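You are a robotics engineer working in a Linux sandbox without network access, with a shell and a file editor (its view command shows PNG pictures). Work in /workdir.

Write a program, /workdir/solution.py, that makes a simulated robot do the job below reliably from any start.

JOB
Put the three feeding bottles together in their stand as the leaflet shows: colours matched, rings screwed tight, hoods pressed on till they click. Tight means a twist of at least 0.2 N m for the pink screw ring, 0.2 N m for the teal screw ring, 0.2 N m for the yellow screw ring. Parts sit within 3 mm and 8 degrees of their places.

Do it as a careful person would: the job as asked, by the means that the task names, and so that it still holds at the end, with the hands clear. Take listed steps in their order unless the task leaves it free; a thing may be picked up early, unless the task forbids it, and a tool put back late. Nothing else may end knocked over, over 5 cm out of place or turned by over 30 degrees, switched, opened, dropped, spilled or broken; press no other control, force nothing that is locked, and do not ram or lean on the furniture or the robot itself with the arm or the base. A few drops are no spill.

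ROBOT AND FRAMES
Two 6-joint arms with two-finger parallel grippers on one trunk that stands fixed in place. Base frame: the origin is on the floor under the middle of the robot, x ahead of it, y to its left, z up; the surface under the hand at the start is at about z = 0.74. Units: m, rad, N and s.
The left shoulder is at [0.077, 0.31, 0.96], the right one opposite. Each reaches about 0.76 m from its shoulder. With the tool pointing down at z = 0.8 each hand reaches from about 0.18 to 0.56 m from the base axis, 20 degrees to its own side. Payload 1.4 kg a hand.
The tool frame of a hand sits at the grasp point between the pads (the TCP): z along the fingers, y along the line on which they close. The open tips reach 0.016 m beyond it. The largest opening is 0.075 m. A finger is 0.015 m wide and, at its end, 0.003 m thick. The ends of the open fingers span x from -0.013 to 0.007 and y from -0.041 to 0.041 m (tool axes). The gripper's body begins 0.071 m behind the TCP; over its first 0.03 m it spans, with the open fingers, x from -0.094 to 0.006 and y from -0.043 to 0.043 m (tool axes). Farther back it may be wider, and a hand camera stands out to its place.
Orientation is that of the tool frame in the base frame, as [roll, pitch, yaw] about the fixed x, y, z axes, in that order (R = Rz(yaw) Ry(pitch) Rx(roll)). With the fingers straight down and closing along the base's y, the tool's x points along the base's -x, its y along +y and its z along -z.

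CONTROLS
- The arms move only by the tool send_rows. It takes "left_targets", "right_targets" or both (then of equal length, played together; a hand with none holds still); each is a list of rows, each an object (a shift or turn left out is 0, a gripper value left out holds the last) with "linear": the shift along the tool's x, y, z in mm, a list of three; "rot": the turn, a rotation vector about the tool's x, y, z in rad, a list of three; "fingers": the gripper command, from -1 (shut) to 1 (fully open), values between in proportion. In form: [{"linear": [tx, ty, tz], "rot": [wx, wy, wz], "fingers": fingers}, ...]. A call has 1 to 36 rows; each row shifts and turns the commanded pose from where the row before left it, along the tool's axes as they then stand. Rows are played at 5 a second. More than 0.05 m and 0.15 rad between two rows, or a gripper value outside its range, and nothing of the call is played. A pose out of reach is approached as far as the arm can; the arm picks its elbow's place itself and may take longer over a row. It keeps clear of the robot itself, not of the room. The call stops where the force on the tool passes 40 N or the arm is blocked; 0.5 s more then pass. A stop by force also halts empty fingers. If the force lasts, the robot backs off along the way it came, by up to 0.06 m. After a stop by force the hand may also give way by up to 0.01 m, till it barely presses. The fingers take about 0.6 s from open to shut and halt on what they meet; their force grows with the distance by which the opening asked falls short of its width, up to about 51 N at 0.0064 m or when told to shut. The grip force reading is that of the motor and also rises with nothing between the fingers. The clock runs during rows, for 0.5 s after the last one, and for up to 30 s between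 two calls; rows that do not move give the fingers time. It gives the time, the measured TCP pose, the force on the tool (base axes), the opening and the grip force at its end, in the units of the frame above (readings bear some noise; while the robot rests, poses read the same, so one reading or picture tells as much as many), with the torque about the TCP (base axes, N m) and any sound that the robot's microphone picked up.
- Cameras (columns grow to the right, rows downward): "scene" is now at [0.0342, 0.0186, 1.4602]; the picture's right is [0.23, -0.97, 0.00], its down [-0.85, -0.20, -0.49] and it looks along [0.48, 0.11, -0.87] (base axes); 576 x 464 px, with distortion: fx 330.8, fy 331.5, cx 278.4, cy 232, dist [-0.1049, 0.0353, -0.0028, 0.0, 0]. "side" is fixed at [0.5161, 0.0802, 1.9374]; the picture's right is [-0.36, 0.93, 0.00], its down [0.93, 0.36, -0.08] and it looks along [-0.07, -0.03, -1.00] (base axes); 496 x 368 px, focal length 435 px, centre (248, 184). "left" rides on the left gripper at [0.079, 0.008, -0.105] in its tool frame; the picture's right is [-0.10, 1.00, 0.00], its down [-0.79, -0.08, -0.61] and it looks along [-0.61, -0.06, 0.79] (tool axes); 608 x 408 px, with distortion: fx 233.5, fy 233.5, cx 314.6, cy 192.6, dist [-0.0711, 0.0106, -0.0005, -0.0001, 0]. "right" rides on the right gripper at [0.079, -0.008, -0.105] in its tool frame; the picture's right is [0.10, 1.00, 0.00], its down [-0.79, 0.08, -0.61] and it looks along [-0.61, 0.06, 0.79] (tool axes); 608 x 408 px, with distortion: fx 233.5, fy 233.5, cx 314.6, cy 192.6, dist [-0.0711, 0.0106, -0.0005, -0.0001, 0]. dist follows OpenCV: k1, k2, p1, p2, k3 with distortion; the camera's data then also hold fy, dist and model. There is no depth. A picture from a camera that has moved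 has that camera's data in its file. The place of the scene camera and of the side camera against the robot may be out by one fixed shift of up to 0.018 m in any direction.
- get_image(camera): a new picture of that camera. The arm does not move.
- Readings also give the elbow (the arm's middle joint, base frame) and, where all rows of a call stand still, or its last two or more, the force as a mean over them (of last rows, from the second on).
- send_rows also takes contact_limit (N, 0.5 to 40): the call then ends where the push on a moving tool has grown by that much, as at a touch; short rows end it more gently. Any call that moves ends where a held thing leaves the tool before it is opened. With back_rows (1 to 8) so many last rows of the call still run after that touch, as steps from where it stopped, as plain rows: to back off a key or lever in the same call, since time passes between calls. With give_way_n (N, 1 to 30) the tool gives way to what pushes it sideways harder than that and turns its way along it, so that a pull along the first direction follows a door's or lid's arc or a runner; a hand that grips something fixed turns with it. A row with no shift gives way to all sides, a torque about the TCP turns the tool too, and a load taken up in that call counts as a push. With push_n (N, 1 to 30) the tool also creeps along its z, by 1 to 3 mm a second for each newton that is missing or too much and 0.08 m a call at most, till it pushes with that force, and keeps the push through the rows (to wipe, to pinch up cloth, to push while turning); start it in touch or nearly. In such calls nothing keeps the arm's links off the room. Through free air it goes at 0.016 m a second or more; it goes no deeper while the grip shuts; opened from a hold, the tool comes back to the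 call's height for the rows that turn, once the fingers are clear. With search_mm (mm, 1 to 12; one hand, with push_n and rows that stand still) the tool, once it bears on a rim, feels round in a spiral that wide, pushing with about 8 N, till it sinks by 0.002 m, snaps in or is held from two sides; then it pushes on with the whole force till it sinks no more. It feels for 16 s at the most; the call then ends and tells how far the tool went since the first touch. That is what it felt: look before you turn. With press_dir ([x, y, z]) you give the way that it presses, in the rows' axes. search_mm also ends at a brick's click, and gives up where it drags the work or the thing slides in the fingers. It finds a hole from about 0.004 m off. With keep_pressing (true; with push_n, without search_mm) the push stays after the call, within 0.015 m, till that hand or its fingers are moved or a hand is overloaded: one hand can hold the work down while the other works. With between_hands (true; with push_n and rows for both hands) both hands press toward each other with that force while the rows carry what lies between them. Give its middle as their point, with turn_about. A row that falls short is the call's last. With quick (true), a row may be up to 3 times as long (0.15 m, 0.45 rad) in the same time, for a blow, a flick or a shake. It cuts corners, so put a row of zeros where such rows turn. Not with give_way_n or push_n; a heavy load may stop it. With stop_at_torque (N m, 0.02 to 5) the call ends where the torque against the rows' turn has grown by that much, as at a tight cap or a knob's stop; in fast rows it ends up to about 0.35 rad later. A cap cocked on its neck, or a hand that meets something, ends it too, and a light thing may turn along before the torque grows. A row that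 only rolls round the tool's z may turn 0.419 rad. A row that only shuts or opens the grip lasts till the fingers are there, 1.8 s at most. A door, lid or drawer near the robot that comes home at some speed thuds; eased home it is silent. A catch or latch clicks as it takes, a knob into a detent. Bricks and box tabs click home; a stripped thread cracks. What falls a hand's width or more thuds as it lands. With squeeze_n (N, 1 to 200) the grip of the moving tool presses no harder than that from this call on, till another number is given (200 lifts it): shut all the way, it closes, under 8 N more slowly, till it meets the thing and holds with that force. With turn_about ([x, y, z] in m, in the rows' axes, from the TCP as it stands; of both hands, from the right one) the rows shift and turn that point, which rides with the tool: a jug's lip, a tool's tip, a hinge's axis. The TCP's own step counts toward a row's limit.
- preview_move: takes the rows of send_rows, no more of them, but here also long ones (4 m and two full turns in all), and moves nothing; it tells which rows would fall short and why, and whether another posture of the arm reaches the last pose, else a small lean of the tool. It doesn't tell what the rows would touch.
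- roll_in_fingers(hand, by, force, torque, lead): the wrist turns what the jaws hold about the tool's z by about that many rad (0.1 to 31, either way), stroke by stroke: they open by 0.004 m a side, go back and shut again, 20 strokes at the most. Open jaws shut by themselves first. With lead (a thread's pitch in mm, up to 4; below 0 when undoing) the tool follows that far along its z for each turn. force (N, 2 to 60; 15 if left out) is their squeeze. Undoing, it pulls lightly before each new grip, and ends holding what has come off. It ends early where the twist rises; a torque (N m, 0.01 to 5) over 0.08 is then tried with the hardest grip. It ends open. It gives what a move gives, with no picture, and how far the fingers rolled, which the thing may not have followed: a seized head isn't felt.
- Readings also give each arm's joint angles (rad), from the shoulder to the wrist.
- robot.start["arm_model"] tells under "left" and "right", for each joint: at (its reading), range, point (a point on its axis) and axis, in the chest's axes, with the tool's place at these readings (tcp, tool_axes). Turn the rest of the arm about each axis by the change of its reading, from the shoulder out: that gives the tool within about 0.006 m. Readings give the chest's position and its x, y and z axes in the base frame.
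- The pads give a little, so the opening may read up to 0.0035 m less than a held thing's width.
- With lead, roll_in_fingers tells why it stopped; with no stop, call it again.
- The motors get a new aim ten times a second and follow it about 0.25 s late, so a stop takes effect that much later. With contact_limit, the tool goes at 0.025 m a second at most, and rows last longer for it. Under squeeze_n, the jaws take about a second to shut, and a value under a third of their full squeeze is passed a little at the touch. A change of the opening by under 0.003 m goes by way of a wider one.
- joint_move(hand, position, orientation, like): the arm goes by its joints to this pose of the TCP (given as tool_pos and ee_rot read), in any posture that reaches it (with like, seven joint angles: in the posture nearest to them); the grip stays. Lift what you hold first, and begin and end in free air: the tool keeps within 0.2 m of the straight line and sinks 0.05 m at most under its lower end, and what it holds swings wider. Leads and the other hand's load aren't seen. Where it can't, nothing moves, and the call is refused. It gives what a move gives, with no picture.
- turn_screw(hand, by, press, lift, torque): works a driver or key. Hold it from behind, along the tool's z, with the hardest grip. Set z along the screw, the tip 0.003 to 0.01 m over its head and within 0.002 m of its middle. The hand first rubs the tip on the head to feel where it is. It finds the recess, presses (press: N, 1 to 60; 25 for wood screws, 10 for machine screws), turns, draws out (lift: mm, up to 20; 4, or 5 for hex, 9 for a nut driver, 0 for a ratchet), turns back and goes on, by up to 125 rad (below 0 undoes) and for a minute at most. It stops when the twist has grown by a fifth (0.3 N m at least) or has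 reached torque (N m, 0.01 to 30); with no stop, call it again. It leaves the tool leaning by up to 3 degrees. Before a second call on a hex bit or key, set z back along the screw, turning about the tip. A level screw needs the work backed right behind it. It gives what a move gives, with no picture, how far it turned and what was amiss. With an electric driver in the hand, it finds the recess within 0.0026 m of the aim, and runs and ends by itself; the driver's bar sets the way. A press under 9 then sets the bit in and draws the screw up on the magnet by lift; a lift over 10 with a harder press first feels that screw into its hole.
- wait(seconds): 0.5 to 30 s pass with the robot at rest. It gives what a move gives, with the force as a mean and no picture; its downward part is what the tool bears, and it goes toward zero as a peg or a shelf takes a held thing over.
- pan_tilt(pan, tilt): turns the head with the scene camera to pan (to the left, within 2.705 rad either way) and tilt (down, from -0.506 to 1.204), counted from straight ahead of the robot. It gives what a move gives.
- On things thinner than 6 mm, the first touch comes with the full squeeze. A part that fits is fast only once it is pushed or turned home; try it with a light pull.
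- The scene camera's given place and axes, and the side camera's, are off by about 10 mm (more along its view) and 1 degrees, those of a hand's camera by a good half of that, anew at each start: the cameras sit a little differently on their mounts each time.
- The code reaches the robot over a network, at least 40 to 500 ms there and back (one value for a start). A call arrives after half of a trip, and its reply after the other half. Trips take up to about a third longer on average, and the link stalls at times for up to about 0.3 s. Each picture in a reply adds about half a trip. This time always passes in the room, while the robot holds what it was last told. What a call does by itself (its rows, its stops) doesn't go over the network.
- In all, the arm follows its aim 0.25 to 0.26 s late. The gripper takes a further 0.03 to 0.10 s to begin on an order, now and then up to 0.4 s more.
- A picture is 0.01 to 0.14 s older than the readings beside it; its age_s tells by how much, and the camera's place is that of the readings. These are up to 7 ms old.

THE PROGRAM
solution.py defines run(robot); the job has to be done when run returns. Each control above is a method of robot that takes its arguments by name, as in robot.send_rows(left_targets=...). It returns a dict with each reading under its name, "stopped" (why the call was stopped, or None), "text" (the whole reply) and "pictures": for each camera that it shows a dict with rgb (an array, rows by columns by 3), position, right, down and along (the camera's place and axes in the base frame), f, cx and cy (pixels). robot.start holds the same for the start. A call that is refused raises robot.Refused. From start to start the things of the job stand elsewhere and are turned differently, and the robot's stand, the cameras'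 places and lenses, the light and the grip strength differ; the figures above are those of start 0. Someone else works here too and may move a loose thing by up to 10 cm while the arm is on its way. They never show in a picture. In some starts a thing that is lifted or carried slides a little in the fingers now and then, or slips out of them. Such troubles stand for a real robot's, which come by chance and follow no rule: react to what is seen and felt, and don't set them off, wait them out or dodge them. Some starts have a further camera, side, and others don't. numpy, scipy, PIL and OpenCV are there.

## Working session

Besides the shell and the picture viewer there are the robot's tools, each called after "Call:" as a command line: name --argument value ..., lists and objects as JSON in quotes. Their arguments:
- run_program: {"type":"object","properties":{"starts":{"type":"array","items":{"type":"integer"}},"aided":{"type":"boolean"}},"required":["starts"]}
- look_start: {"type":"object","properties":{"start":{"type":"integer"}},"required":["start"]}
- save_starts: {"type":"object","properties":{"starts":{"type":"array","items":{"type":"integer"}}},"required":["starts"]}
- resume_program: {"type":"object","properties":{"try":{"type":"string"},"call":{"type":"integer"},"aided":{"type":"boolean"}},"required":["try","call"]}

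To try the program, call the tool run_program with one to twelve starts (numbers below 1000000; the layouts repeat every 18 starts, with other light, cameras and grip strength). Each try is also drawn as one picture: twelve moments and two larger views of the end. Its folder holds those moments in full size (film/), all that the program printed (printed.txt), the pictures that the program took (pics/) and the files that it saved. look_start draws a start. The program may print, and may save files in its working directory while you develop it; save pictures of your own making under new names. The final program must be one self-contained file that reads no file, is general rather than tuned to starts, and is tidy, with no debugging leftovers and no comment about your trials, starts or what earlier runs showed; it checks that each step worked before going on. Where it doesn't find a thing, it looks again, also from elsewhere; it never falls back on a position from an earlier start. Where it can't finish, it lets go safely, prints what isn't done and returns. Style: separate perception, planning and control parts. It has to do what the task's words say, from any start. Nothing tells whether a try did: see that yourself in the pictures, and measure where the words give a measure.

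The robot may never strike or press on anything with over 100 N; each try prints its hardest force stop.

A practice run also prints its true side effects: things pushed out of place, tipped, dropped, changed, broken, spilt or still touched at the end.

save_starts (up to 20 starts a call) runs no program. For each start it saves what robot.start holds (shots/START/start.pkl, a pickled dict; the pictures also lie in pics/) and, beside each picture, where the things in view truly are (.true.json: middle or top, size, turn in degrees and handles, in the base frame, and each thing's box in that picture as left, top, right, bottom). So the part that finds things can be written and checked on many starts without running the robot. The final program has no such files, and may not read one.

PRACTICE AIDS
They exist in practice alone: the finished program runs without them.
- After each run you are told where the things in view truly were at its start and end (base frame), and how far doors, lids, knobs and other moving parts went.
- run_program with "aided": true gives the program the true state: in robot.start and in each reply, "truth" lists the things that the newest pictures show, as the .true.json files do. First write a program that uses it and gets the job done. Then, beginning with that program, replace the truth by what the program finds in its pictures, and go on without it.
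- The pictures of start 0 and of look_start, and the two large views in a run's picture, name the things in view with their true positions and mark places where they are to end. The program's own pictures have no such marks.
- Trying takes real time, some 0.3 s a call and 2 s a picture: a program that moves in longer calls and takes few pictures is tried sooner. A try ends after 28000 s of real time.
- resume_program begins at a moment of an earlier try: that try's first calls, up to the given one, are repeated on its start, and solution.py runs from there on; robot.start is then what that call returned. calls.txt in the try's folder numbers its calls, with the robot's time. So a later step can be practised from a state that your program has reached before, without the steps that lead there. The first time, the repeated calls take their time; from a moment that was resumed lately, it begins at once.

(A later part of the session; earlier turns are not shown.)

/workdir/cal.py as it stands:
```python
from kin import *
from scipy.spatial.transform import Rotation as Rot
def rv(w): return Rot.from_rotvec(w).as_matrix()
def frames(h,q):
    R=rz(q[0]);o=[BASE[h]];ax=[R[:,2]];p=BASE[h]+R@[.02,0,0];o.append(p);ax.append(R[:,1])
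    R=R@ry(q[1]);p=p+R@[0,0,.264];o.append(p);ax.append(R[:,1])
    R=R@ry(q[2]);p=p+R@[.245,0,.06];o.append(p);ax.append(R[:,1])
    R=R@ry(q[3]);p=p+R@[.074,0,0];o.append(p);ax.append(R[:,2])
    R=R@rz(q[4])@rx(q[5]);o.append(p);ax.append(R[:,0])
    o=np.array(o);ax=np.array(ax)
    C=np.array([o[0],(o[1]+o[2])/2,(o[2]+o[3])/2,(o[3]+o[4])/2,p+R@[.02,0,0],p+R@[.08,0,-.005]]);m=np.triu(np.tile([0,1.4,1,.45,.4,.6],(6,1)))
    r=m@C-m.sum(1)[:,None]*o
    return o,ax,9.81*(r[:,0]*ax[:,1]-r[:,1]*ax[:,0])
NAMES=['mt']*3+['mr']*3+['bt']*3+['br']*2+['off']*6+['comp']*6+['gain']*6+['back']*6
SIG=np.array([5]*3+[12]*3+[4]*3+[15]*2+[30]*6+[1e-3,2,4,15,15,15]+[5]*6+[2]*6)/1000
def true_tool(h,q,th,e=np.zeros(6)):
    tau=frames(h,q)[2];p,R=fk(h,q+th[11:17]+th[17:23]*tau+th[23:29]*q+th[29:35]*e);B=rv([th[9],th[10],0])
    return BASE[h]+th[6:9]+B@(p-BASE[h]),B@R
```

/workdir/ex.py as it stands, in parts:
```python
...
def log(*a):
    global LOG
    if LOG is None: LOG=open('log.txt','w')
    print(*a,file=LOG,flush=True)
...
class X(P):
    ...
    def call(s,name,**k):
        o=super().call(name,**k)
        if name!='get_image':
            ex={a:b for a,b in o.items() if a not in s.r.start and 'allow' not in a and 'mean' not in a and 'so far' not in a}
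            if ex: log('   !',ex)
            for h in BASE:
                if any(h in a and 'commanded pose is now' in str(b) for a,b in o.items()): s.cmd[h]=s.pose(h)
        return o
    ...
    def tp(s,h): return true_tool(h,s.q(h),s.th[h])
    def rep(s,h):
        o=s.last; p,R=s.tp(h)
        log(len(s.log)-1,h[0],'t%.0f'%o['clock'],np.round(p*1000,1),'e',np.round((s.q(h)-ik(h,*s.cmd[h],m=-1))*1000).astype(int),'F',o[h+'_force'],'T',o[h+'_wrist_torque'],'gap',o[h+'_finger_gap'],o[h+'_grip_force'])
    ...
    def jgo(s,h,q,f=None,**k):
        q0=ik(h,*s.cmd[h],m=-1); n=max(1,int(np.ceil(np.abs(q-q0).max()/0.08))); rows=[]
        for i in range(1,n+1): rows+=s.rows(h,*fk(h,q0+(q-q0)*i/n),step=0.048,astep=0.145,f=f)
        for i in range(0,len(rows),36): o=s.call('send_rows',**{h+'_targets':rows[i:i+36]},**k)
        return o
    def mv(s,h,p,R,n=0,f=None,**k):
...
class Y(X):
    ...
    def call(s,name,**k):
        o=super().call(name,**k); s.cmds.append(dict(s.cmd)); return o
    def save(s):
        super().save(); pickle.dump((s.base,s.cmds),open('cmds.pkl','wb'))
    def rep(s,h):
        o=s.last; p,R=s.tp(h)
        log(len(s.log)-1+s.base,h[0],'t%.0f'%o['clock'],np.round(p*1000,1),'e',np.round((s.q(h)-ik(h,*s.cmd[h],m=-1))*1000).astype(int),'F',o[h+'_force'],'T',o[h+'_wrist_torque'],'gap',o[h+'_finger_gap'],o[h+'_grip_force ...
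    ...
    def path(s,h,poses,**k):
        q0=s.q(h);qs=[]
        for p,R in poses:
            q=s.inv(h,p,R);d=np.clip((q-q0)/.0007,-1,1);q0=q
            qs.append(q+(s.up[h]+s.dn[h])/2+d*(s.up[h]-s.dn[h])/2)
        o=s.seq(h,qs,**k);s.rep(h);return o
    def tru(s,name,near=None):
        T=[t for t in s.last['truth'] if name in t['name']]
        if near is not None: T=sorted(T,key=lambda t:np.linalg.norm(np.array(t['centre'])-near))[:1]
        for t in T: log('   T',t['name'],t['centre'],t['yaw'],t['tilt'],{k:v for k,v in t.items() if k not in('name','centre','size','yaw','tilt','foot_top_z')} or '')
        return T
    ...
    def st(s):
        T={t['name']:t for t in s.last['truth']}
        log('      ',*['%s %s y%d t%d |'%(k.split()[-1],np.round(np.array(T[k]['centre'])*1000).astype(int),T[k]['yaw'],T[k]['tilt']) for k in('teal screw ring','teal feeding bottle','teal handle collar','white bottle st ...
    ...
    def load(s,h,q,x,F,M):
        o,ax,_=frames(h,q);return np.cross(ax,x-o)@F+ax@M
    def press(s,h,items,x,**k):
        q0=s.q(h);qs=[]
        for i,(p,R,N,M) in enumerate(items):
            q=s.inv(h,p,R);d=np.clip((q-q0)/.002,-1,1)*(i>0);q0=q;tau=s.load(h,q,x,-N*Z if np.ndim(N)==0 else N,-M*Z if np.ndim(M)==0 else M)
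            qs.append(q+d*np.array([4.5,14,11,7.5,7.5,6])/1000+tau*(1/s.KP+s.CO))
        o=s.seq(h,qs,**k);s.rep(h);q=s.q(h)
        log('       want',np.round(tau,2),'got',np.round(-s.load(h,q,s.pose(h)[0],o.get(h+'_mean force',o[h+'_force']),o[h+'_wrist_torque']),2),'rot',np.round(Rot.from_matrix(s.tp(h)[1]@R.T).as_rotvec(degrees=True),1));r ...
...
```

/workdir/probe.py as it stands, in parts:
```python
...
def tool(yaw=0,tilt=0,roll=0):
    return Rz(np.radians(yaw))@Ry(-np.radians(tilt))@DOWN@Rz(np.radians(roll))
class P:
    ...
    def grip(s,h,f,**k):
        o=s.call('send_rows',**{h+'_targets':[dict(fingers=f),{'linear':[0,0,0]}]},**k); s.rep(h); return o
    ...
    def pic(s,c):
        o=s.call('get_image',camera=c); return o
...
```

Call:
resume_program --try "017_start14" --call 232 --aided true

```text
start 14: the program ran to its end; ended at 465 s after 57 calls; force stops 0; side effects: none; picture: runs/021_start14/film.png
truly, at the start (base frame, m): white bottle stand middle [0.455, 0.125, 0.754], turned -90.0 degrees; pink feeding bottle middle [0.644, 0.374, 0.802], turned 0.0 degrees; pink handle collar middle [0.522, 0.507, 0.775], turned -90.0 degrees; vent straw middle [0.336, -0.011, 0.753], turned -149.0 degrees; teat middle [0.554, -0.017, 0.76], turned 16.0 degrees; teal feeding bottle middle [0.522, 0.39, 0.806], turned -90.0 degrees; teal handle collar middle [0.325, 0.181, 0.767], turned -43.0 degrees; vent straw middle [0.641, -0.27, 0.753], turned -147.0 degrees; teat middle [0.392, -0.223, 0.764], turned -90.0 degrees; yellow feeding bottle middle [0.353, 0.448, 0.806], turned 101.0 degrees; yellow handle collar middle [0.272, 0.419, 0.767], turned 95.0 degrees; vent straw middle [0.529, -0.387, 0.753], turned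 -61.0 degrees; teat middle [0.697, -0.321, 0.76], turned -131.0 degrees; pink screw ring middle [0.428, -0.398, 0.75], turned -156.0 degrees; pink teat hood middle [0.643, -0.171, 0.766], turned 26.0 degrees; teal screw ring middle [0.257, -0.05, 0.75], turned 91.0 degrees
truly, at the end (base frame, m): white bottle stand middle [0.455, 0.125, 0.754], turned -90.0 degrees; pink feeding bottle middle [0.644, 0.374, 0.802], turned 0.0 degrees; pink handle collar middle [0.522, 0.507, 0.775], turned -90.0 degrees; teat middle [0.459, 0.124, 0.892], turned 77.0 degrees; teal feeding bottle middle [0.459, 0.124, 0.808], turned -110.0 degrees; teal handle collar middle [0.459, 0.124, 0.825], turned -46.0 degrees; vent straw middle [0.641, -0.27, 0.753], turned -147.0 degrees; teat middle [0.392, -0.223, 0.764], turned -90.0 degrees; yellow feeding bottle middle [0.353, 0.448, 0.806], turned 101.0 degrees; yellow handle collar middle [0.272, 0.419, 0.767], turned 95.0 degrees; vent straw middle [0.529, -0.387, 0.753], turned -61.0 degrees; teat middle [0.697, -0.321, 0.76], turned -131.0 degrees; pink screw ring middle [0.428, -0.398, 0.75], turned -156.0 degrees; pink teat hood middle [0.643, -0.171, 0.766], turned 26.0 degrees; teal screw ring middle [0.459, 0.124, 0.867], turned 85.0 degrees; teal teat hood middle [0.297, -0.418, 0.766], turned 73.0 degrees
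```

```bash
cd /workdir; grep -A5 -E "==" runs/021*/log.txt | grep -v -E "want|^--" | sed 's/| stand .455 125 754. y-90 t0 |//; s/ gap.*//; s/| collar[^|]*//'
```

```text
== 15 0 0
238 l t371 [456.8 124.4 872.2] e [  1 -76 -50 -17 -14  -2] F [0.6, -1.4, 16.1] T [0.09, 0.02, -0.01]
239 l t373 [454.8 125.  872. ] e [  6 -81 -44 -12  -3 -23] F [-1.0, -0.2, 12.9] T [0.13, -0.03, 0.11]
       ring [458 126 868] y-55 t0 | bottle [458 126 808] y99 t0 
== 22 0 0
241 l t377 [454.5 125.6 870.6] e [   1 -118  -63  -30  -13   -1] F [0.4, 0.0, 21.6] T [0.18, -0.03, 0.02]
242 l t379 [454.5 125.3 870.5] e [   3 -116  -68  -23   11  -30] F [0.4, -0.9, 21.5] T [0.33, 0.02, 0.27]
       ring [458 126 868] y-84 t0 | bottle [458 126 808] y76 t0 
== 28 0 0
244 l t383 [453.1 127.2 868.1] e [   1 -149  -79  -37    2   -3] F [0.7, -2.5, 27.5] T [0.3, -0.06, 0.01]
245 l t385 [452.5 127.3 867.3] e [   5 -145  -80  -41   23  -28] F [-0.3, -1.7, 25.0] T [0.12, -0.25, 0.2]
       ring [459 126 867] y-112 t1 | bottle [458 126 808] y51 t1 
== 32 0 0
247 l t389 [453.3 128.7 863.4] e [   3 -157  -97  -38   15    8] F [1.0, -0.8, 29.5] T [0.19, -0.21, 0.02]
248 l t391 [453.2 128.3 863.2] e [   7 -158  -93  -47   37  -29] F [-0.8, -1.1, 29.7] T [0.15, -0.21, 0.25]
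       ring [459 127 867] y-141 t1 | bottle [459 126 808] y25 t1 
== 28 0 0.15
257 l t407 [454.4 126.3 869. ] e [   2 -150  -82  -34  -23   -1] F [1.7, -0.3, 26.4] T [0.0, -0.02, 0.0]
   ! {'stopped in row 3 (left hand)': 'the torque grew by the amount asked; the commanded pose is now the measured one'}
258 l t408 [456.9 123.8 875.6] e [0 0 0 0 0 0] F [0.4, 0.2, 4.6] T [0.02, -0.02, -0.03]
== 28 0 0.2
260 l t412 [452.5 125.  864.5] e [  -3 -136  -85  -30  -23   -4] F [0.6, 0.2, 26.4] T [0.03, -0.12, -0.06]
   ! {'stopped in row 4 (left hand)': 'the torque grew by the amount asked; the commanded pose is now the measured one'}
261 l t414 [457.2 123.5 875.3] e [0 0 0 0 0 0] F [0.5, 0.5, 5.7] T [0.06, 0.01, -0.08]
== 28 0 0.25
263 l t417 [453.2 124.2 864.2] e [  -3 -134  -88  -31  -22   -6] F [1.0, 0.5, 28.2] T [0.01, -0.06, 0.01]
   ! {'stopped in row 4 (left hand)': 'the torque grew by the amount asked; the commanded pose is now the measured one'}
264 l t419 [456.8 123.6 875.1] e [0 0 0 0 0 0] F [1.0, 0.1, 4.4] T [0.06, 0.0, -0.08]
== 28 0 0.3
266 l t423 [452.8 124.5 864.3] e [  -3 -133  -91  -28  -21   -3] F [0.2, 0.7, 29.4] T [0.05, -0.15, -0.05]
   ! {'stopped in row 4 (left hand)': 'the torque grew by the amount asked; the commanded pose is now the measured one'}
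267 l t424 [456.7 124.4 875.3] e [0 0 0 0 0 0] F [0.1, 0.3, 4.2] T [0.11, 0.06, -0.02]
== 28 3 0
276 l t437 [451.5 120.9 859.4] e [   6 -126  -75  -10   29    5] F [1.5, 1.9, 27.4] T [0.12, -0.16, -0.07]
277 l t439 [450.4 121.6 858.9] e [  14 -123  -79    5   46  -38] F [1.4, 2.0, 27.1] T [0.28, 0.13, 0.32]
       ring [458 125 867] y169 t0 | bottle [458 125 808] y-26 t0 
== 28 5 0
279 l t443 [450.7 121.  860.4] e [  19 -125  -74   17   68   10] F [0.6, 4.3, 28.2] T [0.25, -0.03, 0.05]
280 l t445 [451.1 122.1 860.1] e [  22 -125  -74   22  102  -21] F [1.0, 3.2, 27.3] T [0.32, 0.06, 0.25]
       ring [459 124 867] y141 t0 | bottle [459 124 808] y-54 t0 
== 28 7 0
282 l t449 [451.6 121.2 861.7] e [  27 -129  -68   35  123   22] F [2.0, 4.4, 29.7] T [0.56, 0.01, 0.07]
283 l t451 [452.7 122.  861.5] e [  35 -129  -65   23  147  -24] F [1.0, 5.4, 29.2] T [0.37, -0.21, 0.26]
       ring [459 124 867] y113 t0 | bottle [459 124 808] y-81 t0 
== 28 8 0
285 l t455 [452.4 121.6 860.5] e [  34 -126  -65   45  152   15] F [0.5, 7.6, 28.3] T [0.35, -0.19, 0.04]
286 l t457 [454.6 122.1 859.8] e [  41 -124  -63   33  173  -31] F [-1.5, 7.2, 27.3] T [0.22, -0.21, 0.32]
       ring [460 124 867] y85 t0 | bottle [460 124 808] y-109 t0 
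```

```bash
cd /workdir; tail -3 runs/021*/log.txt; cat > solution.py <<'EOF'
import sys; sys.path.insert(0,'/workdir')
from ex import *
def run(robot):
    s=Y(robot,14,('021',289));h='right'
    try:
        top=np.array([.459,.1243,.877])
        s.mv('left',top+[-.01,0,.06],tool(30,10));s.mv('left',top+[-.05,.11,.03],tool(-60,30));s.mv('left',top+[-.04,.10,-.01],tool(-68,45))
        c=np.array([.297,-.418,.740]);R=tool(0,38);g=.010*Z-.008*R[:,2]+.005*Z
        s.mv(h,[.33,-.33,.92],R);s.mv(h,c+g+.09*Z,R,1);s.pic(h);s.mv(h,c+g+.03*Z,R);s.mv(h,c+g,R,2);s.pic(h);s.grip(h,-1,squeeze_n=30);s.pic(h);s.tru('teal teat')
        s.mv(h,c+g+.05*Z,R);s.mv(h,[.4,-.25,.95],R);s.pic(h);T=s.tru('teal teat')
        t,Rt=s.tp(h);a=Rt.T@(np.array(T[0]['centre'])-.026*Z-t);log(a)
        R=tool(47,38);t=top-R@a
        s.mv(h,t+[-.06,-.06,.055],R)
        s.mv(h,t+.05*Z,R,1);s.pic(h);s.mv(h,t+.03*Z,R);s.mv(h,t+.008*Z,R,3);s.pic(h);s.pic('left');s.tru('teal teat')
        for i in range(1,6):
            s.mv(h,t+(.008-.003*i)*Z,R);s.tru('teal teat')
        s.st();s.pic('left');N0=0;t=t-.005*Z
        for N in(5,10,15,20):
            s.press(h,[(t,R,n,0) for n in np.linspace(N0,N,4)],top);s.tru('teal teat');N0=N
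        s.pic('left')
    finally: s.save()
EOF
```

```text
       want [0. 0. 0. 0. 0. 0.] got [-0.09  1.92  1.16  0.06  0.1   0.04] rot [-0.3  0.5  0.4]
288 l t460 [456.6 126.4 868.2] e [-2 15  5 -6 -8 -8] F [-1.0, 0.7, 0.0] T [-0.03, -0.04, 0.02] gap 0.075 0.1
289 l t465 [456.5 124.4 872.1] e [ -4  18  13  -7 -12   9] F [-2.0, -0.1, -0.3] T [-0.04, 0.0, -0.01] gap 0.075 0.0
```

Call:
resume_program --try "021_start14" --call 289 --aided true

```text
start 14: the program crashed; ended at 495 s after 17 calls; force stops 0; side effects: none; picture: runs/022_start14/film.png
truly, at the start (base frame, m): white bottle stand middle [0.455, 0.125, 0.754], turned -90.0 degrees; pink feeding bottle middle [0.644, 0.374, 0.802], turned 0.0 degrees; pink handle collar middle [0.522, 0.507, 0.775], turned -90.0 degrees; vent straw middle [0.336, -0.011, 0.753], turned -149.0 degrees; teat middle [0.554, -0.017, 0.76], turned 16.0 degrees; teal feeding bottle middle [0.522, 0.39, 0.806], turned -90.0 degrees; teal handle collar middle [0.325, 0.181, 0.767], turned -43.0 degrees; vent straw middle [0.641, -0.27, 0.753], turned -147.0 degrees; teat middle [0.392, -0.223, 0.764], turned -90.0 degrees; yellow feeding bottle middle [0.353, 0.448, 0.806], turned 101.0 degrees; yellow handle collar middle [0.272, 0.419, 0.767], turned 95.0 degrees; vent straw middle [0.529, -0.387, 0.753], turned -61.0 degrees; teat middle [0.697, -0.321, 0.76], turned -131.0 degrees; pink screw ring middle [0.428, -0.398, 0.75], turned -156.0 degrees; pink teat hood middle [0.643, -0.171, 0.766], turned 26.0 degrees; teal screw ring middle [0.257, -0.05, 0.75], turned 91.0 degrees
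truly, at the end (base frame, m): white bottle stand middle [0.455, 0.125, 0.754], turned -90.0 degrees; pink feeding bottle middle [0.644, 0.374, 0.802], turned 0.0 degrees; pink handle collar middle [0.522, 0.507, 0.775], turned -90.0 degrees; teat middle [0.459, 0.124, 0.892], turned 77.0 degrees; teal feeding bottle middle [0.459, 0.124, 0.808], turned -110.0 degrees; teal handle collar middle [0.459, 0.124, 0.825], turned -46.0 degrees; vent straw middle [0.641, -0.27, 0.753], turned -147.0 degrees; teat middle [0.392, -0.223, 0.764], turned -90.0 degrees; yellow feeding bottle middle [0.353, 0.448, 0.806], turned 101.0 degrees; yellow handle collar middle [0.272, 0.419, 0.767], turned 95.0 degrees; vent straw middle [0.529, -0.387, 0.753], turned -61.0 degrees; teat middle [0.697, -0.321, 0.76], turned -131.0 degrees; pink screw ring middle [0.428, -0.398, 0.75], turned -156.0 degrees; pink teat hood middle [0.643, -0.171, 0.766], turned 26.0 degrees; teal screw ring middle [0.459, 0.124, 0.867], turned 85.0 degrees; teal teat hood middle [0.297, -0.418, 0.766], turned 73.0 degrees
Traceback (most recent call last):
  File "solution.py", line 13, in run
    s.mv(h,t+[-.06,-.06,.055],R)
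    ~~~~^^^^^^^^^^^^^^^^^^^^^^^^
  File "/workdir/ex.py", line 40, in mv
    q=s.inv(h,p,R);E=[]
  File "/workdir/ex.py", line 31, in inv
    q=ik(h,a,A,-1); b,B=true_tool(h,q,s.th[h]); a=a+p-b; A=R@B.T@A
                        ~~~~~~~~~^^^^^^^^^^^^^
  File "/workdir/cal.py", line 17, in true_tool
    tau=frames(h,q)[2];p,R=fk(h,q+th[11:17]+th[17:23]*tau+th[23:29]*q+th[29:35]*e);B=rv([th[9],th[10],0])
        ~~~~~~^^^^^
  File "/workdir/cal.py", line 5, in frames
    R=rz(q[0]);o=[BASE[h]];ax=[R[:,2]];p=BASE[h]+R@[.02,0,0];o.append(p);ax.append(R[:,1])
         ~^^^
TypeError: 'NoneType' object is not subscriptable
```

```bash
cd /workdir; cat runs/022*/log.txt | grep -v -E "want|^--" | sed 's/ T \[.*\] gap/ g/'; ls runs/022*/pics/*.png | xargs -n1 basename | tr '\n' ' '
```

```text
290 l t466 [448.5 125.  925.9] e [ 4 41  9 -2 -5 -9] F [-0.7, 0.3, -0.6] g 0.075 0.1
291 l t472 [407.1 233.4 899.4] e [-13  31  -1   4  21 -16] F [2.8, 0.3, 0.1] g 0.075 0.0
292 l t473 [416.  225.6 859.9] e [-4  7 -6 17 18 -4] F [0.8, -0.4, 0.3] g 0.075 0.1
293 r t477 [ 331.2 -330.7  922.6] e [ 4  5 -7  7  6 -6] F [0.7, 0.0, 0.4] g 0.075 0.1
295 r t480 [ 293.6 -419.1  852.6] e [ 4 12 -9  7 -7 -6] F [0.4, -0.9, -0.1] g 0.075 0.0
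      [[1.1, -1.2, -0.4], [1.5, -1.1, 1.3]]
   ! {'right hand out of reach, approached as far as the arm can': "row 2 (row 2: the arm would meet the robot's body; short by 0.004 m and 0.0 rad)"}
297 r t482 [ 295.7 -421.3  832.9] e [   2 -197  -95  274    3    1] F [0.3, 0.6, 1.2] g 0.075 0.1
   ! {'right hand out of reach, approached as far as the arm can': "row 1 (row 1: the arm would meet the robot's body; short by 0.01 m and 0.0 rad)"}
   ! {'right hand out of reach, approached as far as the arm can': "row 1 (row 1: the arm would meet the robot's body; short by 0.008 m and 0.0 rad)"}
300 r t485 [ 295.5 -420.3  832.5] e [  -5 -572 -184  742   14   -8] F [0.5, 0.2, 0.5] g 0.075 0.1
      [[3.5, -3.2, 71.6], [3.6, -2.3, 71.3], [3.4, -2.3, 71.2]]
302 r t490 [ 295.7 -420.1  831.3] e [  -6 -569 -178  729   19  -12] F [0.6, 0.1, 0.6] g 0.0 12.6
   T teal teat hood [0.297, -0.418, 0.766] 73.0 0 
304 r t491 [ 292.2 -417.3  839.1] e [  -8 -500 -190  684   22  -13] F [0.1, 0.3, -1.0] g 0.0 12.4
305 r t495 [ 387.9 -262.5  936.8] e [ -33 -136 -274  383   17  -48] F [-2.0, -0.8, -2.1] g 0.0 12.7
   T teal teat hood [0.297, -0.418, 0.766] 73.0 0 
[ 0.15376786 -0.13920658  0.16771213]
354_right.png 359_right.png 361_right.png 364_right.png 
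```

```bash
cd /workdir; python3 - <<'EOF'
s=open('solution.py').read()
s=s.replace("('021',289)","('022',293)").replace("R=tool(0,38)","R=tool(-80,38)").replace("s.mv(h,[.33,-.33,.92],R)","s.mv(h,[.33,-.36,.92],R)").replace("s.mv(h,[.4,-.25,.95],R)","s.mv(h,[.4,-.35,.95],R)")
L=s.split('\n')
L[6]='''        s.mv(h,[.33,-.3,1.0],tool(0,0));c0=s.cmd[h]
        def pv(*poses):
            rows=[]
            for p,R in poses[:-1]: rows+=s.rows(h,p,R,step=9,astep=9)
            rows+=s.rows(h,*poses[-1],step=.0050001);s.cmd[h]=c0
            o=robot.preview_move(right_targets=rows);log(poses[-2][0],poses[-1][0],o['text'][:330])
        for x,y in((.10,-.05),(.14,-.05),(.16,-.05),(.18,-.05),(.2,-.05),(.12,-.55),(.12,-.65)):
            R=tool(90*np.sign(y+.3),0);pv(([.3,y,1.],R),([x,y,.95],R),([x,y,.8],R))
        for z in(.95,.9,.85,.8,.76):
            R=tool(0,0);pv(([.3,-.05,z],R),([.15,-.05,z],R))'''
open('solution.py','w').write('\n'.join(L))
EOF
```

```text
(no output)
```

Call:
resume_program --try "022_start14" --call 293 --aided true

```text
start 14: the program ran to its end; ended at 531 s after 46 calls; force stops 0; side effects: teal feeder hood is still touched; picture: runs/023_start14/film.png
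truly, at the start (base frame, m): white bottle stand middle [0.455, 0.125, 0.754], turned -90.0 degrees; pink feeding bottle middle [0.644, 0.374, 0.802], turned 0.0 degrees; pink handle collar middle [0.522, 0.507, 0.775], turned -90.0 degrees; vent straw middle [0.336, -0.011, 0.753], turned -149.0 degrees; teat middle [0.554, -0.017, 0.76], turned 16.0 degrees; teal feeding bottle middle [0.522, 0.39, 0.806], turned -90.0 degrees; teal handle collar middle [0.325, 0.181, 0.767], turned -43.0 degrees; vent straw middle [0.641, -0.27, 0.753], turned -147.0 degrees; teat middle [0.392, -0.223, 0.764], turned -90.0 degrees; yellow feeding bottle middle [0.353, 0.448, 0.806], turned 101.0 degrees; yellow handle collar middle [0.272, 0.419, 0.767], turned 95.0 degrees; vent straw middle [0.529, -0.387, 0.753], turned -61.0 degrees; teat middle [0.697, -0.321, 0.76], turned -131.0 degrees; pink screw ring middle [0.428, -0.398, 0.75], turned -156.0 degrees; pink teat hood middle [0.643, -0.171, 0.766], turned 26.0 degrees; teal screw ring middle [0.257, -0.05, 0.75], turned 91.0 degrees
truly, at the end (base frame, m): white bottle stand middle [0.455, 0.125, 0.754], turned -90.0 degrees; pink feeding bottle middle [0.644, 0.374, 0.802], turned 0.0 degrees; pink handle collar middle [0.522, 0.507, 0.775], turned -90.0 degrees; teal feeding bottle middle [0.46, 0.125, 0.808], turned -109.0 degrees; teal handle collar middle [0.459, 0.125, 0.825], turned -46.0 degrees; vent straw middle [0.641, -0.27, 0.753], turned -147.0 degrees; teat middle [0.392, -0.223, 0.764], turned -90.0 degrees; yellow feeding bottle middle [0.353, 0.448, 0.806], turned 101.0 degrees; yellow handle collar middle [0.272, 0.419, 0.767], turned 95.0 degrees; vent straw middle [0.529, -0.387, 0.753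], turned -61.0 degrees; teat middle [0.697, -0.321, 0.76], turned -131.0 degrees; pink screw ring middle [0.428, -0.398, 0.75], turned -156.0 degrees; pink teat hood middle [0.643, -0.171, 0.766], turned 26.0 degrees; teal screw ring middle [0.46, 0.126, 0.868], turned 85.0 degrees; teal teat hood middle [0.456, 0.122, 0.9], turned -151.0 degrees; yellow screw ring middle [0.312, -0.223, 0.754], turned -90.0 degrees
```

```bash
cd /workdir; cat runs/023*/log.txt | grep -v -E "want|^--" | sed 's/ T \[.*\] gap/ g/'; ls runs/023*/pics/*.png | xargs -n1 basename | tr '\n' ' '
```

```text
294 r t480 [ 329.5 -300.7  999.8] e [ -4 -14  17  -8   6 -10] F [-1.9, -0.6, -1.6] g 0.075 0.0
[0.1, -0.05, 0.95] [0.1, -0.05, 0.8] right hand would fall short: row 18, 19, 20, 21, 22, 23, 24, 25, 26, 27, 28, 29, 30, 31, 32 (row 18: the arm would meet the robot's body; short by 0.006 m and 0.0 rad; no clear posture reaches the last pose from here)
[0.14, -0.05, 0.95] [0.14, -0.05, 0.8] right hand would fall short: row 18, 19, 20, 21, 22, 23, 24, 25, 26, 27, 28, 29, 30, 31, 32 (row 18: the arm would meet the robot's body; short by 0.006 m and 0.0 rad; no clear posture reaches the last pose from here)
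[0.16, -0.05, 0.95] [0.16, -0.05, 0.8] right hand would fall short: row 18, 19, 20, 21, 22, 23, 24, 25, 26, 27, 28, 29, 30, 31, 32 (row 18: the arm would meet the robot's body; short by 0.006 m and 0.0 rad; no clear posture reaches the last pose from here)
[0.18, -0.05, 0.95] [0.18, -0.05, 0.8] right hand would fall short: row 18, 19, 20, 21, 22, 23, 24, 25, 26, 27, 28, 29, 30, 31, 32 (row 18: the arm would meet the robot's body; short by 0.006 m and 0.0 rad; no clear posture reaches the last pose from here)
[0.2, -0.05, 0.95] [0.2, -0.05, 0.8] right hand would fall short: row 18, 19, 20, 21, 22, 23, 24, 25, 26, 27, 28, 29, 30, 31, 32 (row 18: the arm would meet the robot's body; short by 0.006 m and 0.0 rad; no clear posture reaches the last pose from here)
[0.12, -0.55, 0.95] [0.12, -0.55, 0.8] every row is in reach
[0.12, -0.65, 0.95] [0.12, -0.65, 0.8] right hand would fall short: row 1, 2 (row 1: joint 4 at its end (1 is at the shoulder); short by 0.084 m and 0.384 rad; another posture of the arm reaches the last pose)
[0.3, -0.05, 0.95] [0.15, -0.05, 0.95] every row is in reach
[0.3, -0.05, 0.9] [0.15, -0.05, 0.9] every row is in reach
[0.3, -0.05, 0.85] [0.15, -0.05, 0.85] right hand would fall short: row 28, 29, 30, 31 (row 28: the arm would meet the robot's body; short by 0.007 m and 0.0 rad; no clear posture reaches the last pose from here)
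[0.3, -0.05, 0.8] [0.15, -0.05, 0.8] right hand would fall short: row 28, 29, 30, 31 (row 28: the arm would meet the robot's body; short by 0.006 m and 0.0 rad; no clear posture reaches the last pose from here)
[0.3, -0.05, 0.76] [0.15, -0.05, 0.76] right hand would fall short: row 28, 29, 30, 31 (row 28: the arm would meet the robot's body; short by 0.006 m and 0.0 rad; no clear posture reaches the last pose from here)
295 r t488 [ 331.5 -358.7  921.4] e [ -2   8  -7   5  14 -11] F [0.7, -0.3, 1.4] g 0.075 0.1
297 r t491 [ 297.4 -412.8  851.6] e [  3  -1  -5 -11   0  -6] F [-0.9, -0.8, -1.1] g 0.075 0.1
      [[2.0, -0.7, 1.4], [1.3, 0.4, 0.3]]
299 r t494 [ 296.3 -413.7  790.7] e [  1 -10  -5   2   3  -7] F [0.7, 0.3, 0.7] g 0.075 0.1
300 r t495 [ 295.7 -413.1  760.8] e [ -2 -10  -4   6   5  -7] F [-0.4, 0.6, 0.5] g 0.075 0.0
      [[-0.4, 0.1, -0.5]]
302 r t498 [ 294.4 -413.7  759.3] e [-5 -4  0 -3  4 -7] F [0.2, 0.2, 2.3] g 0.0548 27.8
   T teal teat hood [0.297, -0.418, 0.766] 73.0 0 
304 r t500 [ 297.1 -413.7  812. ] e [-1 11  9 -4 -9 -3] F [1.3, 0.4, -1.1] g 0.0548 27.4
305 r t503 [ 400.4 -349.7  948.6] e [ -5  -6  11  -8  11 -11] F [-1.6, -0.7, -1.2] g 0.0548 28.4
   T teal teat hood [0.399, -0.355, 0.955] 73.0 1 
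[ 0.00806515 -0.00214668  0.01850967]
307 r t508 [392.7  61.1 950. ] e [ -1 -11  12  16 -14  10] F [0.0, -2.3, -0.7] g 0.054 27.4
309 r t512 [452.2 123.2 945.6] e [  8 -13  17 -10  -9  -5] F [-1.4, -1.1, -0.2] g 0.054 27.3
      [[-1.8, 1.0, -1.1], [-1.8, 1.1, -1.0]]
311 r t513 [454.5 121.1 927.9] e [  5  12 -16  19  -1   1] F [2.1, 1.8, 0.6] g 0.054 27.3
314 r t516 [453.4 121.6 905.1] e [ 0 -3 17 -4 10  3] F [-1.9, -0.9, -1.3] g 0.054 26.9
      [[-1.7, 0.8, -1.6], [-0.7, -1.0, -1.8], [-0.5, -0.5, 0.6]]
   T teal teat hood [0.454, 0.123, 0.911] -152.0 1 
317 r t518 [454.  121.7 901.6] e [  3 -14  -3   6  -1   3] F [-0.1, 1.0, 0.8] g 0.054 26.8
   T teal teat hood [0.455, 0.122, 0.908] -153.0 1 
318 r t519 [453.2 122.1 898.1] e [  5 -14  -2   6  -2   3] F [-1.2, -2.8, 0.5] g 0.054 26.9
   T teal teat hood [0.454, 0.123, 0.905] -152.0 1 
319 r t520 [454.7 122.5 897.5] e [  2 -14 -10   9   2   3] F [-0.1, -0.7, 0.2] g 0.054 27.1
   T teal teat hood [0.456, 0.123, 0.904] -153.0 1 
320 r t521 [456.5 123.2 897.1] e [  4 -14 -17   9  -8   2] F [0.9, -0.3, 1.4] g 0.054 26.6
   T teal teat hood [0.457, 0.125, 0.904] -153.0 0 
321 r t522 [456.2 126.8 896.9] e [ -1 -17 -16  -3  -2  -4] F [1.0, 1.7, 2.3] g 0.054 27.2
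   T teal teat hood [0.459, 0.126, 0.903] -153.0 0 
       ring [462 128 868] y84 t2 | bottle [460 126 809] y-111 t2 | collar [460 126 826] y-47 t2 | stand [455 125 754] y-90 t0 |
323 r t524 [456.9 125.2 894.2] e [  1 -37 -29 -84  -6  -5] F [1.2, 0.6, 6.3] g 0.0539 27.3
   T teal teat hood [0.459, 0.125, 0.902] -152.0 2 
324 r t527 [451.5 121.6 889.6] e [   2  -75  -48 -130  -10   -1] F [-0.4, 0.7, 12.0] g 0.0536 28.1
   T teal teat hood [0.455, 0.121, 0.9] -151.0 7 
325 r t528 [449.8 120.1 886.9] e [   2 -112  -70 -192  -11   -5] F [-0.5, -0.3, 14.8] g 0.0536 28.3
   T teal teat hood [0.455, 0.121, 0.899] -151.0 7 
   ! {'stopped in row 4 (right hand)': 'the arm was blocked; the commanded pose is now the measured one'}
326 r t530 [454.9 122.5 892.4] e [0 0 0 0 0 0] F [-0.8, -0.2, 5.4] g 0.0536 27.8
   T teal teat hood [0.456, 0.122, 0.9] -151.0 7 
369_right.png 372_right.png 374_right.png 377_right.png 381_right.png 387_right.png 388_left.png 394_left.png 399_left.png 
```

```bash
cd /workdir; cat > m9.py <<'EOF'
from ex import *
for r in sys.argv[1:]:
    d=glob.glob('runs/%s*'%r)[0];L=pickle.load(open(d+'/log.pkl','rb'));b,C=pickle.load(open(d+'/cmds.pkl','rb'))
    last=None
    for i,((n,k,o),c) in enumerate(zip(L,C)):
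        for h in BASE:
            if h+'_targets' not in k or i<2: continue
            def err(o,c):
                p=np.array(o[h+'_tool_pos']);R=Rot.from_euler('xyz',o[h+'_ee_rot']).as_matrix()
                return np.round(c[0]-p,3),round(np.linalg.norm(c[0]-p),3),round(Rot.from_matrix(R.T@c[1]).magnitude(),3),np.round(ik(h,*c,-1)-ik(h,p,R,-1),3)
            if o['stopped'] and 'block' in o['text']:
                p,R=C[i-1][h]
                for j,r_ in enumerate(k[h+'_targets'][:8]):
                    p,R=(p+R@np.array(r_.get('linear',[0,0,0]))/1000,R@rv(r_.get('rot',[0,0,0])));print('   row',j+1,*err(last,(p,R)))
                print(o['stopped'],o['clock']-last['clock'])
            elif err(o,c[h])[1]>.075 and (r!='020' or i+b<252): print(r,i+b,*err(o,c[h]),o[h+'_force'])
        if 'clock' in o and n!='get_image': last=o
EOF
python3 m9.py 020 021 023
```

```text
020 242 [-0.051  0.023 -0.074] 0.093 0.266 [-0.005  0.145  0.091  0.026  0.012  0.024] [0.3, -1.0, 26.4]
020 247 [-0.06   0.026 -0.082] 0.105 0.305 [-0.006  0.164  0.107  0.031  0.004  0.027] [0.4, -1.1, 30.7]
   row 1 [-0.061  0.027 -0.082] 0.106 0.308 [-0.004  0.164  0.107  0.036  0.014  0.008]
   row 2 [-0.063  0.028 -0.084] 0.109 0.318 [-0.004  0.17   0.111  0.037  0.014  0.008]
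   row 3 [-0.065  0.029 -0.087] 0.113 0.328 [-0.004  0.175  0.114  0.038  0.014  0.008]
   row 4 [-0.068  0.03  -0.089] 0.116 0.338 [-0.004  0.181  0.118  0.039  0.014  0.008]
   row 5 [-0.068  0.028 -0.089] 0.116 0.338 [-0.007  0.181  0.118  0.034 -0.001  0.047]
   row 6 [-0.068  0.028 -0.089] 0.116 0.345 [-0.008  0.181  0.118  0.034 -0.009  0.081]
   row 7 [-0.068  0.028 -0.089] 0.116 0.355 [-0.009  0.181  0.118  0.034 -0.016  0.114]
   row 8 [-0.068  0.028 -0.089] 0.116 0.369 [-0.01   0.181  0.118  0.034 -0.024  0.147]
stopped in row 7 (left hand): the arm was blocked; the commanded pose is now the measured one 2.099999999999966
021 244 [-0.049  0.021 -0.073] 0.091 0.265 [-0.001  0.149  0.079  0.037 -0.002  0.003] [0.7, -2.5, 27.5]
021 245 [-0.051  0.018 -0.072] 0.089 0.266 [-0.005  0.145  0.08   0.041 -0.023  0.028] [-0.3, -1.7, 25.0]
021 247 [-0.058  0.022 -0.078] 0.1 0.294 [-0.003  0.157  0.097  0.038 -0.015 -0.008] [1.0, -0.8, 29.5]
021 248 [-0.059  0.019 -0.078] 0.1 0.297 [-0.007  0.158  0.093  0.047 -0.037  0.029] [-0.8, -1.1, 29.7]
021 257 [-0.048  0.023 -0.075] 0.092 0.267 [-0.002  0.15   0.082  0.034  0.023  0.001] [1.7, -0.3, 26.4]
021 260 [-0.046  0.025 -0.07 ] 0.088 0.253 [0.003 0.136 0.085 0.03  0.023 0.004] [0.6, 0.2, 26.4]
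021 263 [-0.047  0.026 -0.07 ] 0.088 0.255 [0.003 0.134 0.088 0.031 0.022 0.006] [1.0, 0.5, 28.2]
021 266 [-0.047  0.025 -0.07 ] 0.088 0.253 [0.003 0.133 0.091 0.028 0.021 0.003] [0.2, 0.7, 29.4]
021 276 [-0.042  0.01  -0.065] 0.078 0.211 [-0.006  0.126  0.075  0.01  -0.029 -0.005] [1.5, 1.9, 27.4]
021 277 [-0.043  0.006 -0.064] 0.078 0.21 [-0.014  0.123  0.079 -0.005 -0.046  0.038] [1.4, 2.0, 27.1]
021 279 [-0.041 -0.003 -0.065] 0.077 0.195 [-0.019  0.125  0.074 -0.017 -0.068 -0.01 ] [0.6, 4.3, 28.2]
021 280 [-0.043 -0.008 -0.065] 0.078 0.208 [-0.022  0.125  0.074 -0.022 -0.102  0.021] [1.0, 3.2, 27.3]
021 282 [-0.042 -0.016 -0.065] 0.079 0.207 [-0.027  0.129  0.068 -0.035 -0.123 -0.022] [2.0, 4.4, 29.7]
021 283 [-0.045 -0.02  -0.064] 0.081 0.232 [-0.035  0.129  0.065 -0.023 -0.147  0.024] [1.0, 5.4, 29.2]
021 285 [-0.042 -0.024 -0.064] 0.08 0.216 [-0.034  0.126  0.065 -0.045 -0.152 -0.015] [0.5, 7.6, 28.3]
021 286 [-0.045 -0.028 -0.063] 0.083 0.24 [-0.041  0.124  0.063 -0.033 -0.173  0.031] [-1.5, 7.2, 27.3]
023 324 [-0.033 -0.037 -0.069] 0.085 0.254 [-0.002  0.075  0.048  0.13   0.01   0.001] [-0.4, 0.7, 12.0]
023 325 [-0.052 -0.057 -0.096] 0.123 0.374 [-0.002  0.112  0.07   0.192  0.011  0.005] [-0.5, -0.3, 14.8]
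   row 1 [-0.052 -0.057 -0.096] 0.123 0.374 [-0.002  0.112  0.07   0.192  0.011  0.005]
   row 2 [-0.059 -0.064 -0.104] 0.136 0.418 [-0.002  0.124  0.079  0.215  0.012  0.006]
   row 3 [-0.067 -0.072 -0.113] 0.149 0.462 [-0.002  0.137  0.087  0.237  0.014  0.007]
   row 4 [-0.074 -0.079 -0.121] 0.162 0.506 [-0.002  0.15   0.096  0.26   0.015  0.008]
stopped in row 4 (right hand): the arm was blocked; the commanded pose is now the measured one 2.099999999999909
```

```bash
cd /workdir; cat > solution.py <<'EOF'
import sys; sys.path.insert(0,'/workdir')
from ex import *
def run(robot):
    s=Y(robot,14,('023',314));h='right'
    try:
        top=np.array([.459,.1243,.877]);s.grip(h,-1,squeeze_n=200);s.pic('left');T=s.tru('teal teat')
        t,Rt=s.tp(h);a=Rt.T@(np.array(T[0]['centre'])-.026*Z-t);log(a)
        R=tool(47,38);t=top-R@a
        s.mv(h,t+.005*Z,R,3);s.tru('teal teat')
        for i in range(1,5):
            s.mv(h,t+(.005-.003*i)*Z,R);s.tru('teal teat')
        s.st();s.pic('left')
        for N in(4,8,12,16,20,25,30):
            s.call('send_rows',right_targets=[dict(linear=[0,0,0])]*12,push_n=N,press_dir=(R.T@-Z).tolist());s.rep(h);s.tru('teal teat');s.st()
        s.pic('left');s.pic(h)
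    finally: s.save()
EOF
```

```text
(no output)
```

Call:
resume_program --try "023_start14" --call 314 --aided true

```text
start 14: the program crashed; ended at 504 s after 5 calls; force stops 0; side effects: teal feeder hood is still touched; picture: runs/024_start14/film.png
truly, at the start (base frame, m): white bottle stand middle [0.455, 0.125, 0.754], turned -90.0 degrees; pink feeding bottle middle [0.644, 0.374, 0.802], turned 0.0 degrees; pink handle collar middle [0.522, 0.507, 0.775], turned -90.0 degrees; vent straw middle [0.336, -0.011, 0.753], turned -149.0 degrees; teat middle [0.554, -0.017, 0.76], turned 16.0 degrees; teal feeding bottle middle [0.522, 0.39, 0.806], turned -90.0 degrees; teal handle collar middle [0.325, 0.181, 0.767], turned -43.0 degrees; vent straw middle [0.641, -0.27, 0.753], turned -147.0 degrees; teat middle [0.392, -0.223, 0.764], turned -90.0 degrees; yellow feeding bottle middle [0.353, 0.448, 0.806], turned 101.0 degrees; yellow handle collar middle [0.272, 0.419, 0.767], turned 95.0 degrees; vent straw middle [0.529, -0.387, 0.753], turned -61.0 degrees; teat middle [0.697, -0.321, 0.76], turned -131.0 degrees; pink screw ring middle [0.428, -0.398, 0.75], turned -156.0 degrees; pink teat hood middle [0.643, -0.171, 0.766], turned 26.0 degrees; teal screw ring middle [0.257, -0.05, 0.75], turned 91.0 degrees
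truly, at the end (base frame, m): white bottle stand middle [0.455, 0.125, 0.754], turned -90.0 degrees; pink feeding bottle middle [0.644, 0.374, 0.802], turned 0.0 degrees; pink handle collar middle [0.522, 0.507, 0.775], turned -90.0 degrees; teat middle [0.459, 0.124, 0.892], turned 77.0 degrees; teal feeding bottle middle [0.459, 0.124, 0.808], turned -110.0 degrees; teal handle collar middle [0.459, 0.124, 0.825], turned -46.0 degrees; vent straw middle [0.641, -0.27, 0.753], turned -147.0 degrees; teat middle [0.392, -0.223, 0.764], turned -90.0 degrees; yellow feeding bottle middle [0.353, 0.448, 0.806], turned 101.0 degrees; yellow handle collar middle [0.272, 0.419, 0.767], turned 95.0 degrees; vent straw middle [0.529, -0.387, 0.753], turned -61.0 degrees; teat middle [0.697, -0.321, 0.76], turned -131.0 degrees; pink screw ring middle [0.447, -0.393, 0.75], turned -149.0 degrees; pink teat hood middle [0.643, -0.171, 0.766], turned 26.0 degrees; teal screw ring middle [0.459, 0.124, 0.867], turned 85.0 degrees; teal teat hood middle [0.625, -0.32, 0.864], turned 137.0 degrees
Traceback (most recent call last):
  File "solution.py", line 9, in run
    s.mv(h,t+.005*Z,R,3);s.tru('teal teat')
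    ~~~~^^^^^^^^^^^^^^^^
  File "/workdir/ex.py", line 44, in mv
    o=s.jgo(h,c,f,**k); q1=s.q(h)
  File "/workdir/ex.py", line 35, in jgo
    q0=ik(h,*s.cmd[h],m=-1); n=max(1,int(np.ceil(np.abs(q-q0).max()/0.08))); rows=[]
                                                        ~^~~
TypeError: unsupported operand type(s) for -: 'float' and 'NoneType'
```

```bash
cd /workdir; cat runs/024*/log.txt | sed 's/| stand .455 125 754. y-90 t0 |//; s/| collar[^|]*//'; ls runs/024*/pics/*.png | xargs -n1 basename | tr '\n' ' '
```

```text
315 r t499 [ 294.4 -413.9  759.4] e [-1044  -524  1555  -634  -610  1076] F [0.0, -0.9, 1.1] T [0.03, 0.03, -0.02] gap 0.0544 55.6
   T teal teat hood [0.297, -0.418, 0.766] 73.0 0 
[0.00845617 0.00200383 0.0179913 ]
376_left.png 
```

Call:
resume_program --try "023_start14" --call 326 --aided true

```text
start 14: the program ran to its end; ended at 550 s after 19 calls; force stops 0; side effects: teal feeder hood is still touched; picture: runs/025_start14/film.png
truly, at the start (base frame, m): white bottle stand middle [0.455, 0.125, 0.754], turned -90.0 degrees; pink feeding bottle middle [0.644, 0.374, 0.802], turned 0.0 degrees; pink handle collar middle [0.522, 0.507, 0.775], turned -90.0 degrees; vent straw middle [0.336, -0.011, 0.753], turned -149.0 degrees; teat middle [0.554, -0.017, 0.76], turned 16.0 degrees; teal feeding bottle middle [0.522, 0.39, 0.806], turned -90.0 degrees; teal handle collar middle [0.325, 0.181, 0.767], turned -43.0 degrees; vent straw middle [0.641, -0.27, 0.753], turned -147.0 degrees; teat middle [0.392, -0.223, 0.764], turned -90.0 degrees; yellow feeding bottle middle [0.353, 0.448, 0.806], turned 101.0 degrees; yellow handle collar middle [0.272, 0.419, 0.767], turned 95.0 degrees; vent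 straw middle [0.529, -0.387, 0.753], turned -61.0 degrees; teat middle [0.697, -0.321, 0.76], turned -131.0 degrees; pink screw ring middle [0.428, -0.398, 0.75], turned -156.0 degrees; pink teat hood middle [0.643, -0.171, 0.766], turned 26.0 degrees; teal screw ring middle [0.257, -0.05, 0.75], turned 91.0 degrees
truly, at the end (base frame, m): white bottle stand middle [0.542, 0.205, 0.754], turned -84.0 degrees; pink feeding bottle middle [0.644, 0.374, 0.802], turned 0.0 degrees; pink handle collar middle [0.521, 0.553, 0.775], turned -83.0 degrees; teat middle [0.557, 0.221, 0.894], turned 81.0 degrees; teal feeding bottle middle [0.55, 0.211, 0.811], turned -106.0 degrees; teal handle collar middle [0.551, 0.213, 0.828], turned -42.0 degrees; vent straw middle [0.641, -0.27, 0.753], turned -147.0 degrees; teat middle [0.392, -0.223, 0.764], turned -90.0 degrees; yellow feeding bottle middle [0.361, 0.476, 0.806], turned 108.0 degrees; yellow handle collar middle [0.272, 0.419, 0.767], turned 95.0 degrees; vent straw middle [0.529, -0.387, 0.753], turned -61.0 degrees; teat middle [0.697, -0.321, 0.76], turned -131.0 degrees; pink screw ring middle [0.428, -0.398, 0.75], turned -156.0 degrees; pink teat hood middle [0.643, -0.171, 0.766], turned 26.0 degrees; teal screw ring middle [0.555, 0.218, 0.87], turned 89.0 degrees; teal teat hood middle [0.557, 0.222, 0.899], turned -157.0 degrees
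```

```bash
cd /workdir; cat runs/025*/log.txt | sed 's/| stand .455 125 754. y-90 t0 |//; s/| collar[^|]*//'; ls runs/025*/pics/*.png | xargs -n1 basename | tr '\n' ' '
```

```text
315 r t518 [453.5 121.8 904.9] e [ 2 -3 18 -7  6  4] F [-1.0, -1.5, 0.8] T [-0.01, -0.01, -0.02] gap 0.0544 56.0
   T teal teat hood [0.455, 0.123, 0.911] -160.0 0 
[ 0.01069971 -0.00028361  0.01687796]
319 r t521 [457.1 122.9 901.3] e [ 0 12  3 11  0 -4] F [1.6, 1.0, -0.5] T [-0.02, -0.02, 0.0] gap 0.0544 55.5
      [[-1.2, 0.9, 0.8], [-0.7, -0.5, -2.3], [-0.4, -0.2, -0.6]]
   T teal teat hood [0.458, 0.125, 0.907] -160.0 0 
320 r t522 [458.1 124.1 899.2] e [ 0  2 -7  7  2  1] F [-0.3, -0.8, -0.8] T [0.0, -0.01, -0.02] gap 0.0544 55.8
   T teal teat hood [0.459, 0.126, 0.905] -160.0 0 
321 r t523 [458.6 124.5 899.5] e [  2  11 -16  15   3  -6] F [-0.6, -0.4, 0.1] T [-0.01, -0.02, 0.02] gap 0.0544 55.7
   T teal teat hood [0.46, 0.126, 0.905] -160.0 0 
322 r t524 [457.8 124.3 896.5] e [  4  -2 -12  14  -4   1] F [0.7, 0.8, 0.3] T [-0.01, -0.01, -0.02] gap 0.0544 55.8
   T teal teat hood [0.459, 0.126, 0.903] -160.0 0 
323 r t525 [459.6 125.5 896.2] e [  1 -15 -17  10   6  -6] F [0.3, 0.7, 4.3] T [-0.09, 0.08, 0.0] gap 0.0544 56.2
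   T teal teat hood [0.461, 0.127, 0.903] -160.0 1 
       ring [461 126 868] y85 t1 | bottle [460 125 808] y-110 t1 
   ! {'heard': 'snap'}
325 r t529 [458.7 123.9 891.1] e [  1 -11  -8   7   4  -6] F [0.0, 0.7, 5.3] T [-0.25, 0.24, 0.02] gap 0.0544 55.4
   T teal teat hood [0.46, 0.125, 0.898] -160.0 0 
       ring [460 125 867] y84 t0 | bottle [460 125 808] y-110 t0 
326 r t532 [458.9 124.8 890. ] e [  2 -16  10 -16   4  -5] F [-0.7, -1.0, 5.7] T [-0.22, 0.25, 0.02] gap 0.0544 55.2
   T teal teat hood [0.46, 0.126, 0.898] -160.0 0 
       ring [460 126 867] y84 t0 | bottle [460 126 808] y-110 t0 
327 r t536 [466.9 133.3 888.7] e [   1  -13   39 -107    4   -5] F [-1.4, -1.8, 8.7] T [-0.23, 0.33, 0.01] gap 0.0544 55.5
   T teal teat hood [0.468, 0.135, 0.898] -160.0 0 
       ring [468 135 867] y84 t0 | bottle [469 135 808] y-110 t0 | stand [464 134 754] y-90 t0 |
328 r t539 [478.8 146.9 886.8] e [   2    3   65 -235    5   -3] F [-2.8, -2.9, 11.7] T [-0.22, 0.3, 0.01] gap 0.0544 55.3
   T teal teat hood [0.481, 0.148, 0.898] -160.0 0 
       ring [481 148 867] y84 t0 | bottle [481 148 808] y-110 t0 | stand [477 147 754] y-90 t0 |
329 r t542 [493.5 162.  884.7] e [   1   34   81 -380    3    1] F [-5.5, -4.7, 15.0] T [-0.2, 0.36, 0.0] gap 0.0543 55.5
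   T teal teat hood [0.497, 0.164, 0.898] -160.0 1 
       ring [497 164 868] y85 t1 | bottle [496 163 808] y-110 t1 | stand [491 161 754] y-89 t0 |
   ! {'stopped in row 12 (right hand)': 'the arm was blocked; the commanded pose is now the measured one'}
330 r t546 [518.8 185.1 889.1] e [0 0 0 0 0 0] F [-0.8, -0.9, 2.2] T [-0.15, 0.07, -0.02] gap 0.0543 55.2
   T teal teat hood [0.522, 0.186, 0.898] -159.0 2 
       ring [522 185 868] y86 t2 | bottle [521 183 809] y-108 t2 | stand [515 181 754] y-87 t0 |
331 r t549 [552.4 219.9 886.5] e [  -1  187 -241  -78   -2    0] F [-4.7, -4.7, 6.6] T [-0.11, 0.15, 0.01] gap 0.0541 54.2
   T teal teat hood [0.557, 0.221, 0.899] -157.0 8 
       ring [555 218 870] y89 t8 | bottle [550 211 811] y-106 t8 | stand [542 205 754] y-84 t0 |
390_left.png 399_left.png 407_left.png 408_right.png 
```

```bash
cd /workdir; cat > solution.py <<'EOF'
import sys; sys.path.insert(0,'/workdir')
from ex import *
def run(robot):
    s=Y(robot,14,('022',293));h='right'
    try:
        s.mv('left',[.40,.27,.95],tool(-68,45))
        x=np.array([.4592,.1245,.860]);tl=33
        def P(y,dz=0):
            R=tool(y,tl);return x-.012*R[:,2]+(.003+dz)*Z,R
        s.mv(h,[.42,-.1,.97],tool(40,30));s.mv(h,*P(25,.09));s.mv(h,*P(25,.03))
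        s.mv(h,*P(25),3);s.grip(h,-1,squeeze_n=200);s.st();y=25
        for N,dy,T in((26,21,0),(26,21,0),(14,-21,0),(20,-10,0),(26,-21,0),(26,-21,.25)):
            log('==',N,dy,T)
            for n in np.linspace(0,N,10)[1:].reshape(3,3): o=s.press(h,[(*P(y),a,0) for a in n],x)
            if not o['stopped']: o=s.press(h,[(*P(y+dy*u/3),N,0) for u in(1,2,3)],x,**(dict(stop_at_torque=T) if T else {}));s.st()
            R=s.tp(h)[1];y=np.degrees(np.arctan2(-R[0,1],R[1,1]))
            for n in np.linspace(0 if o['stopped'] else N,0,7)[1:].reshape(2,3): s.press(h,[(*P(y),a,0) for a in n],x)
        s.grip(h,1);s.mv(h,*P(y,.06));s.st()
    finally: s.save()
EOF
```

```text
(no output)
```

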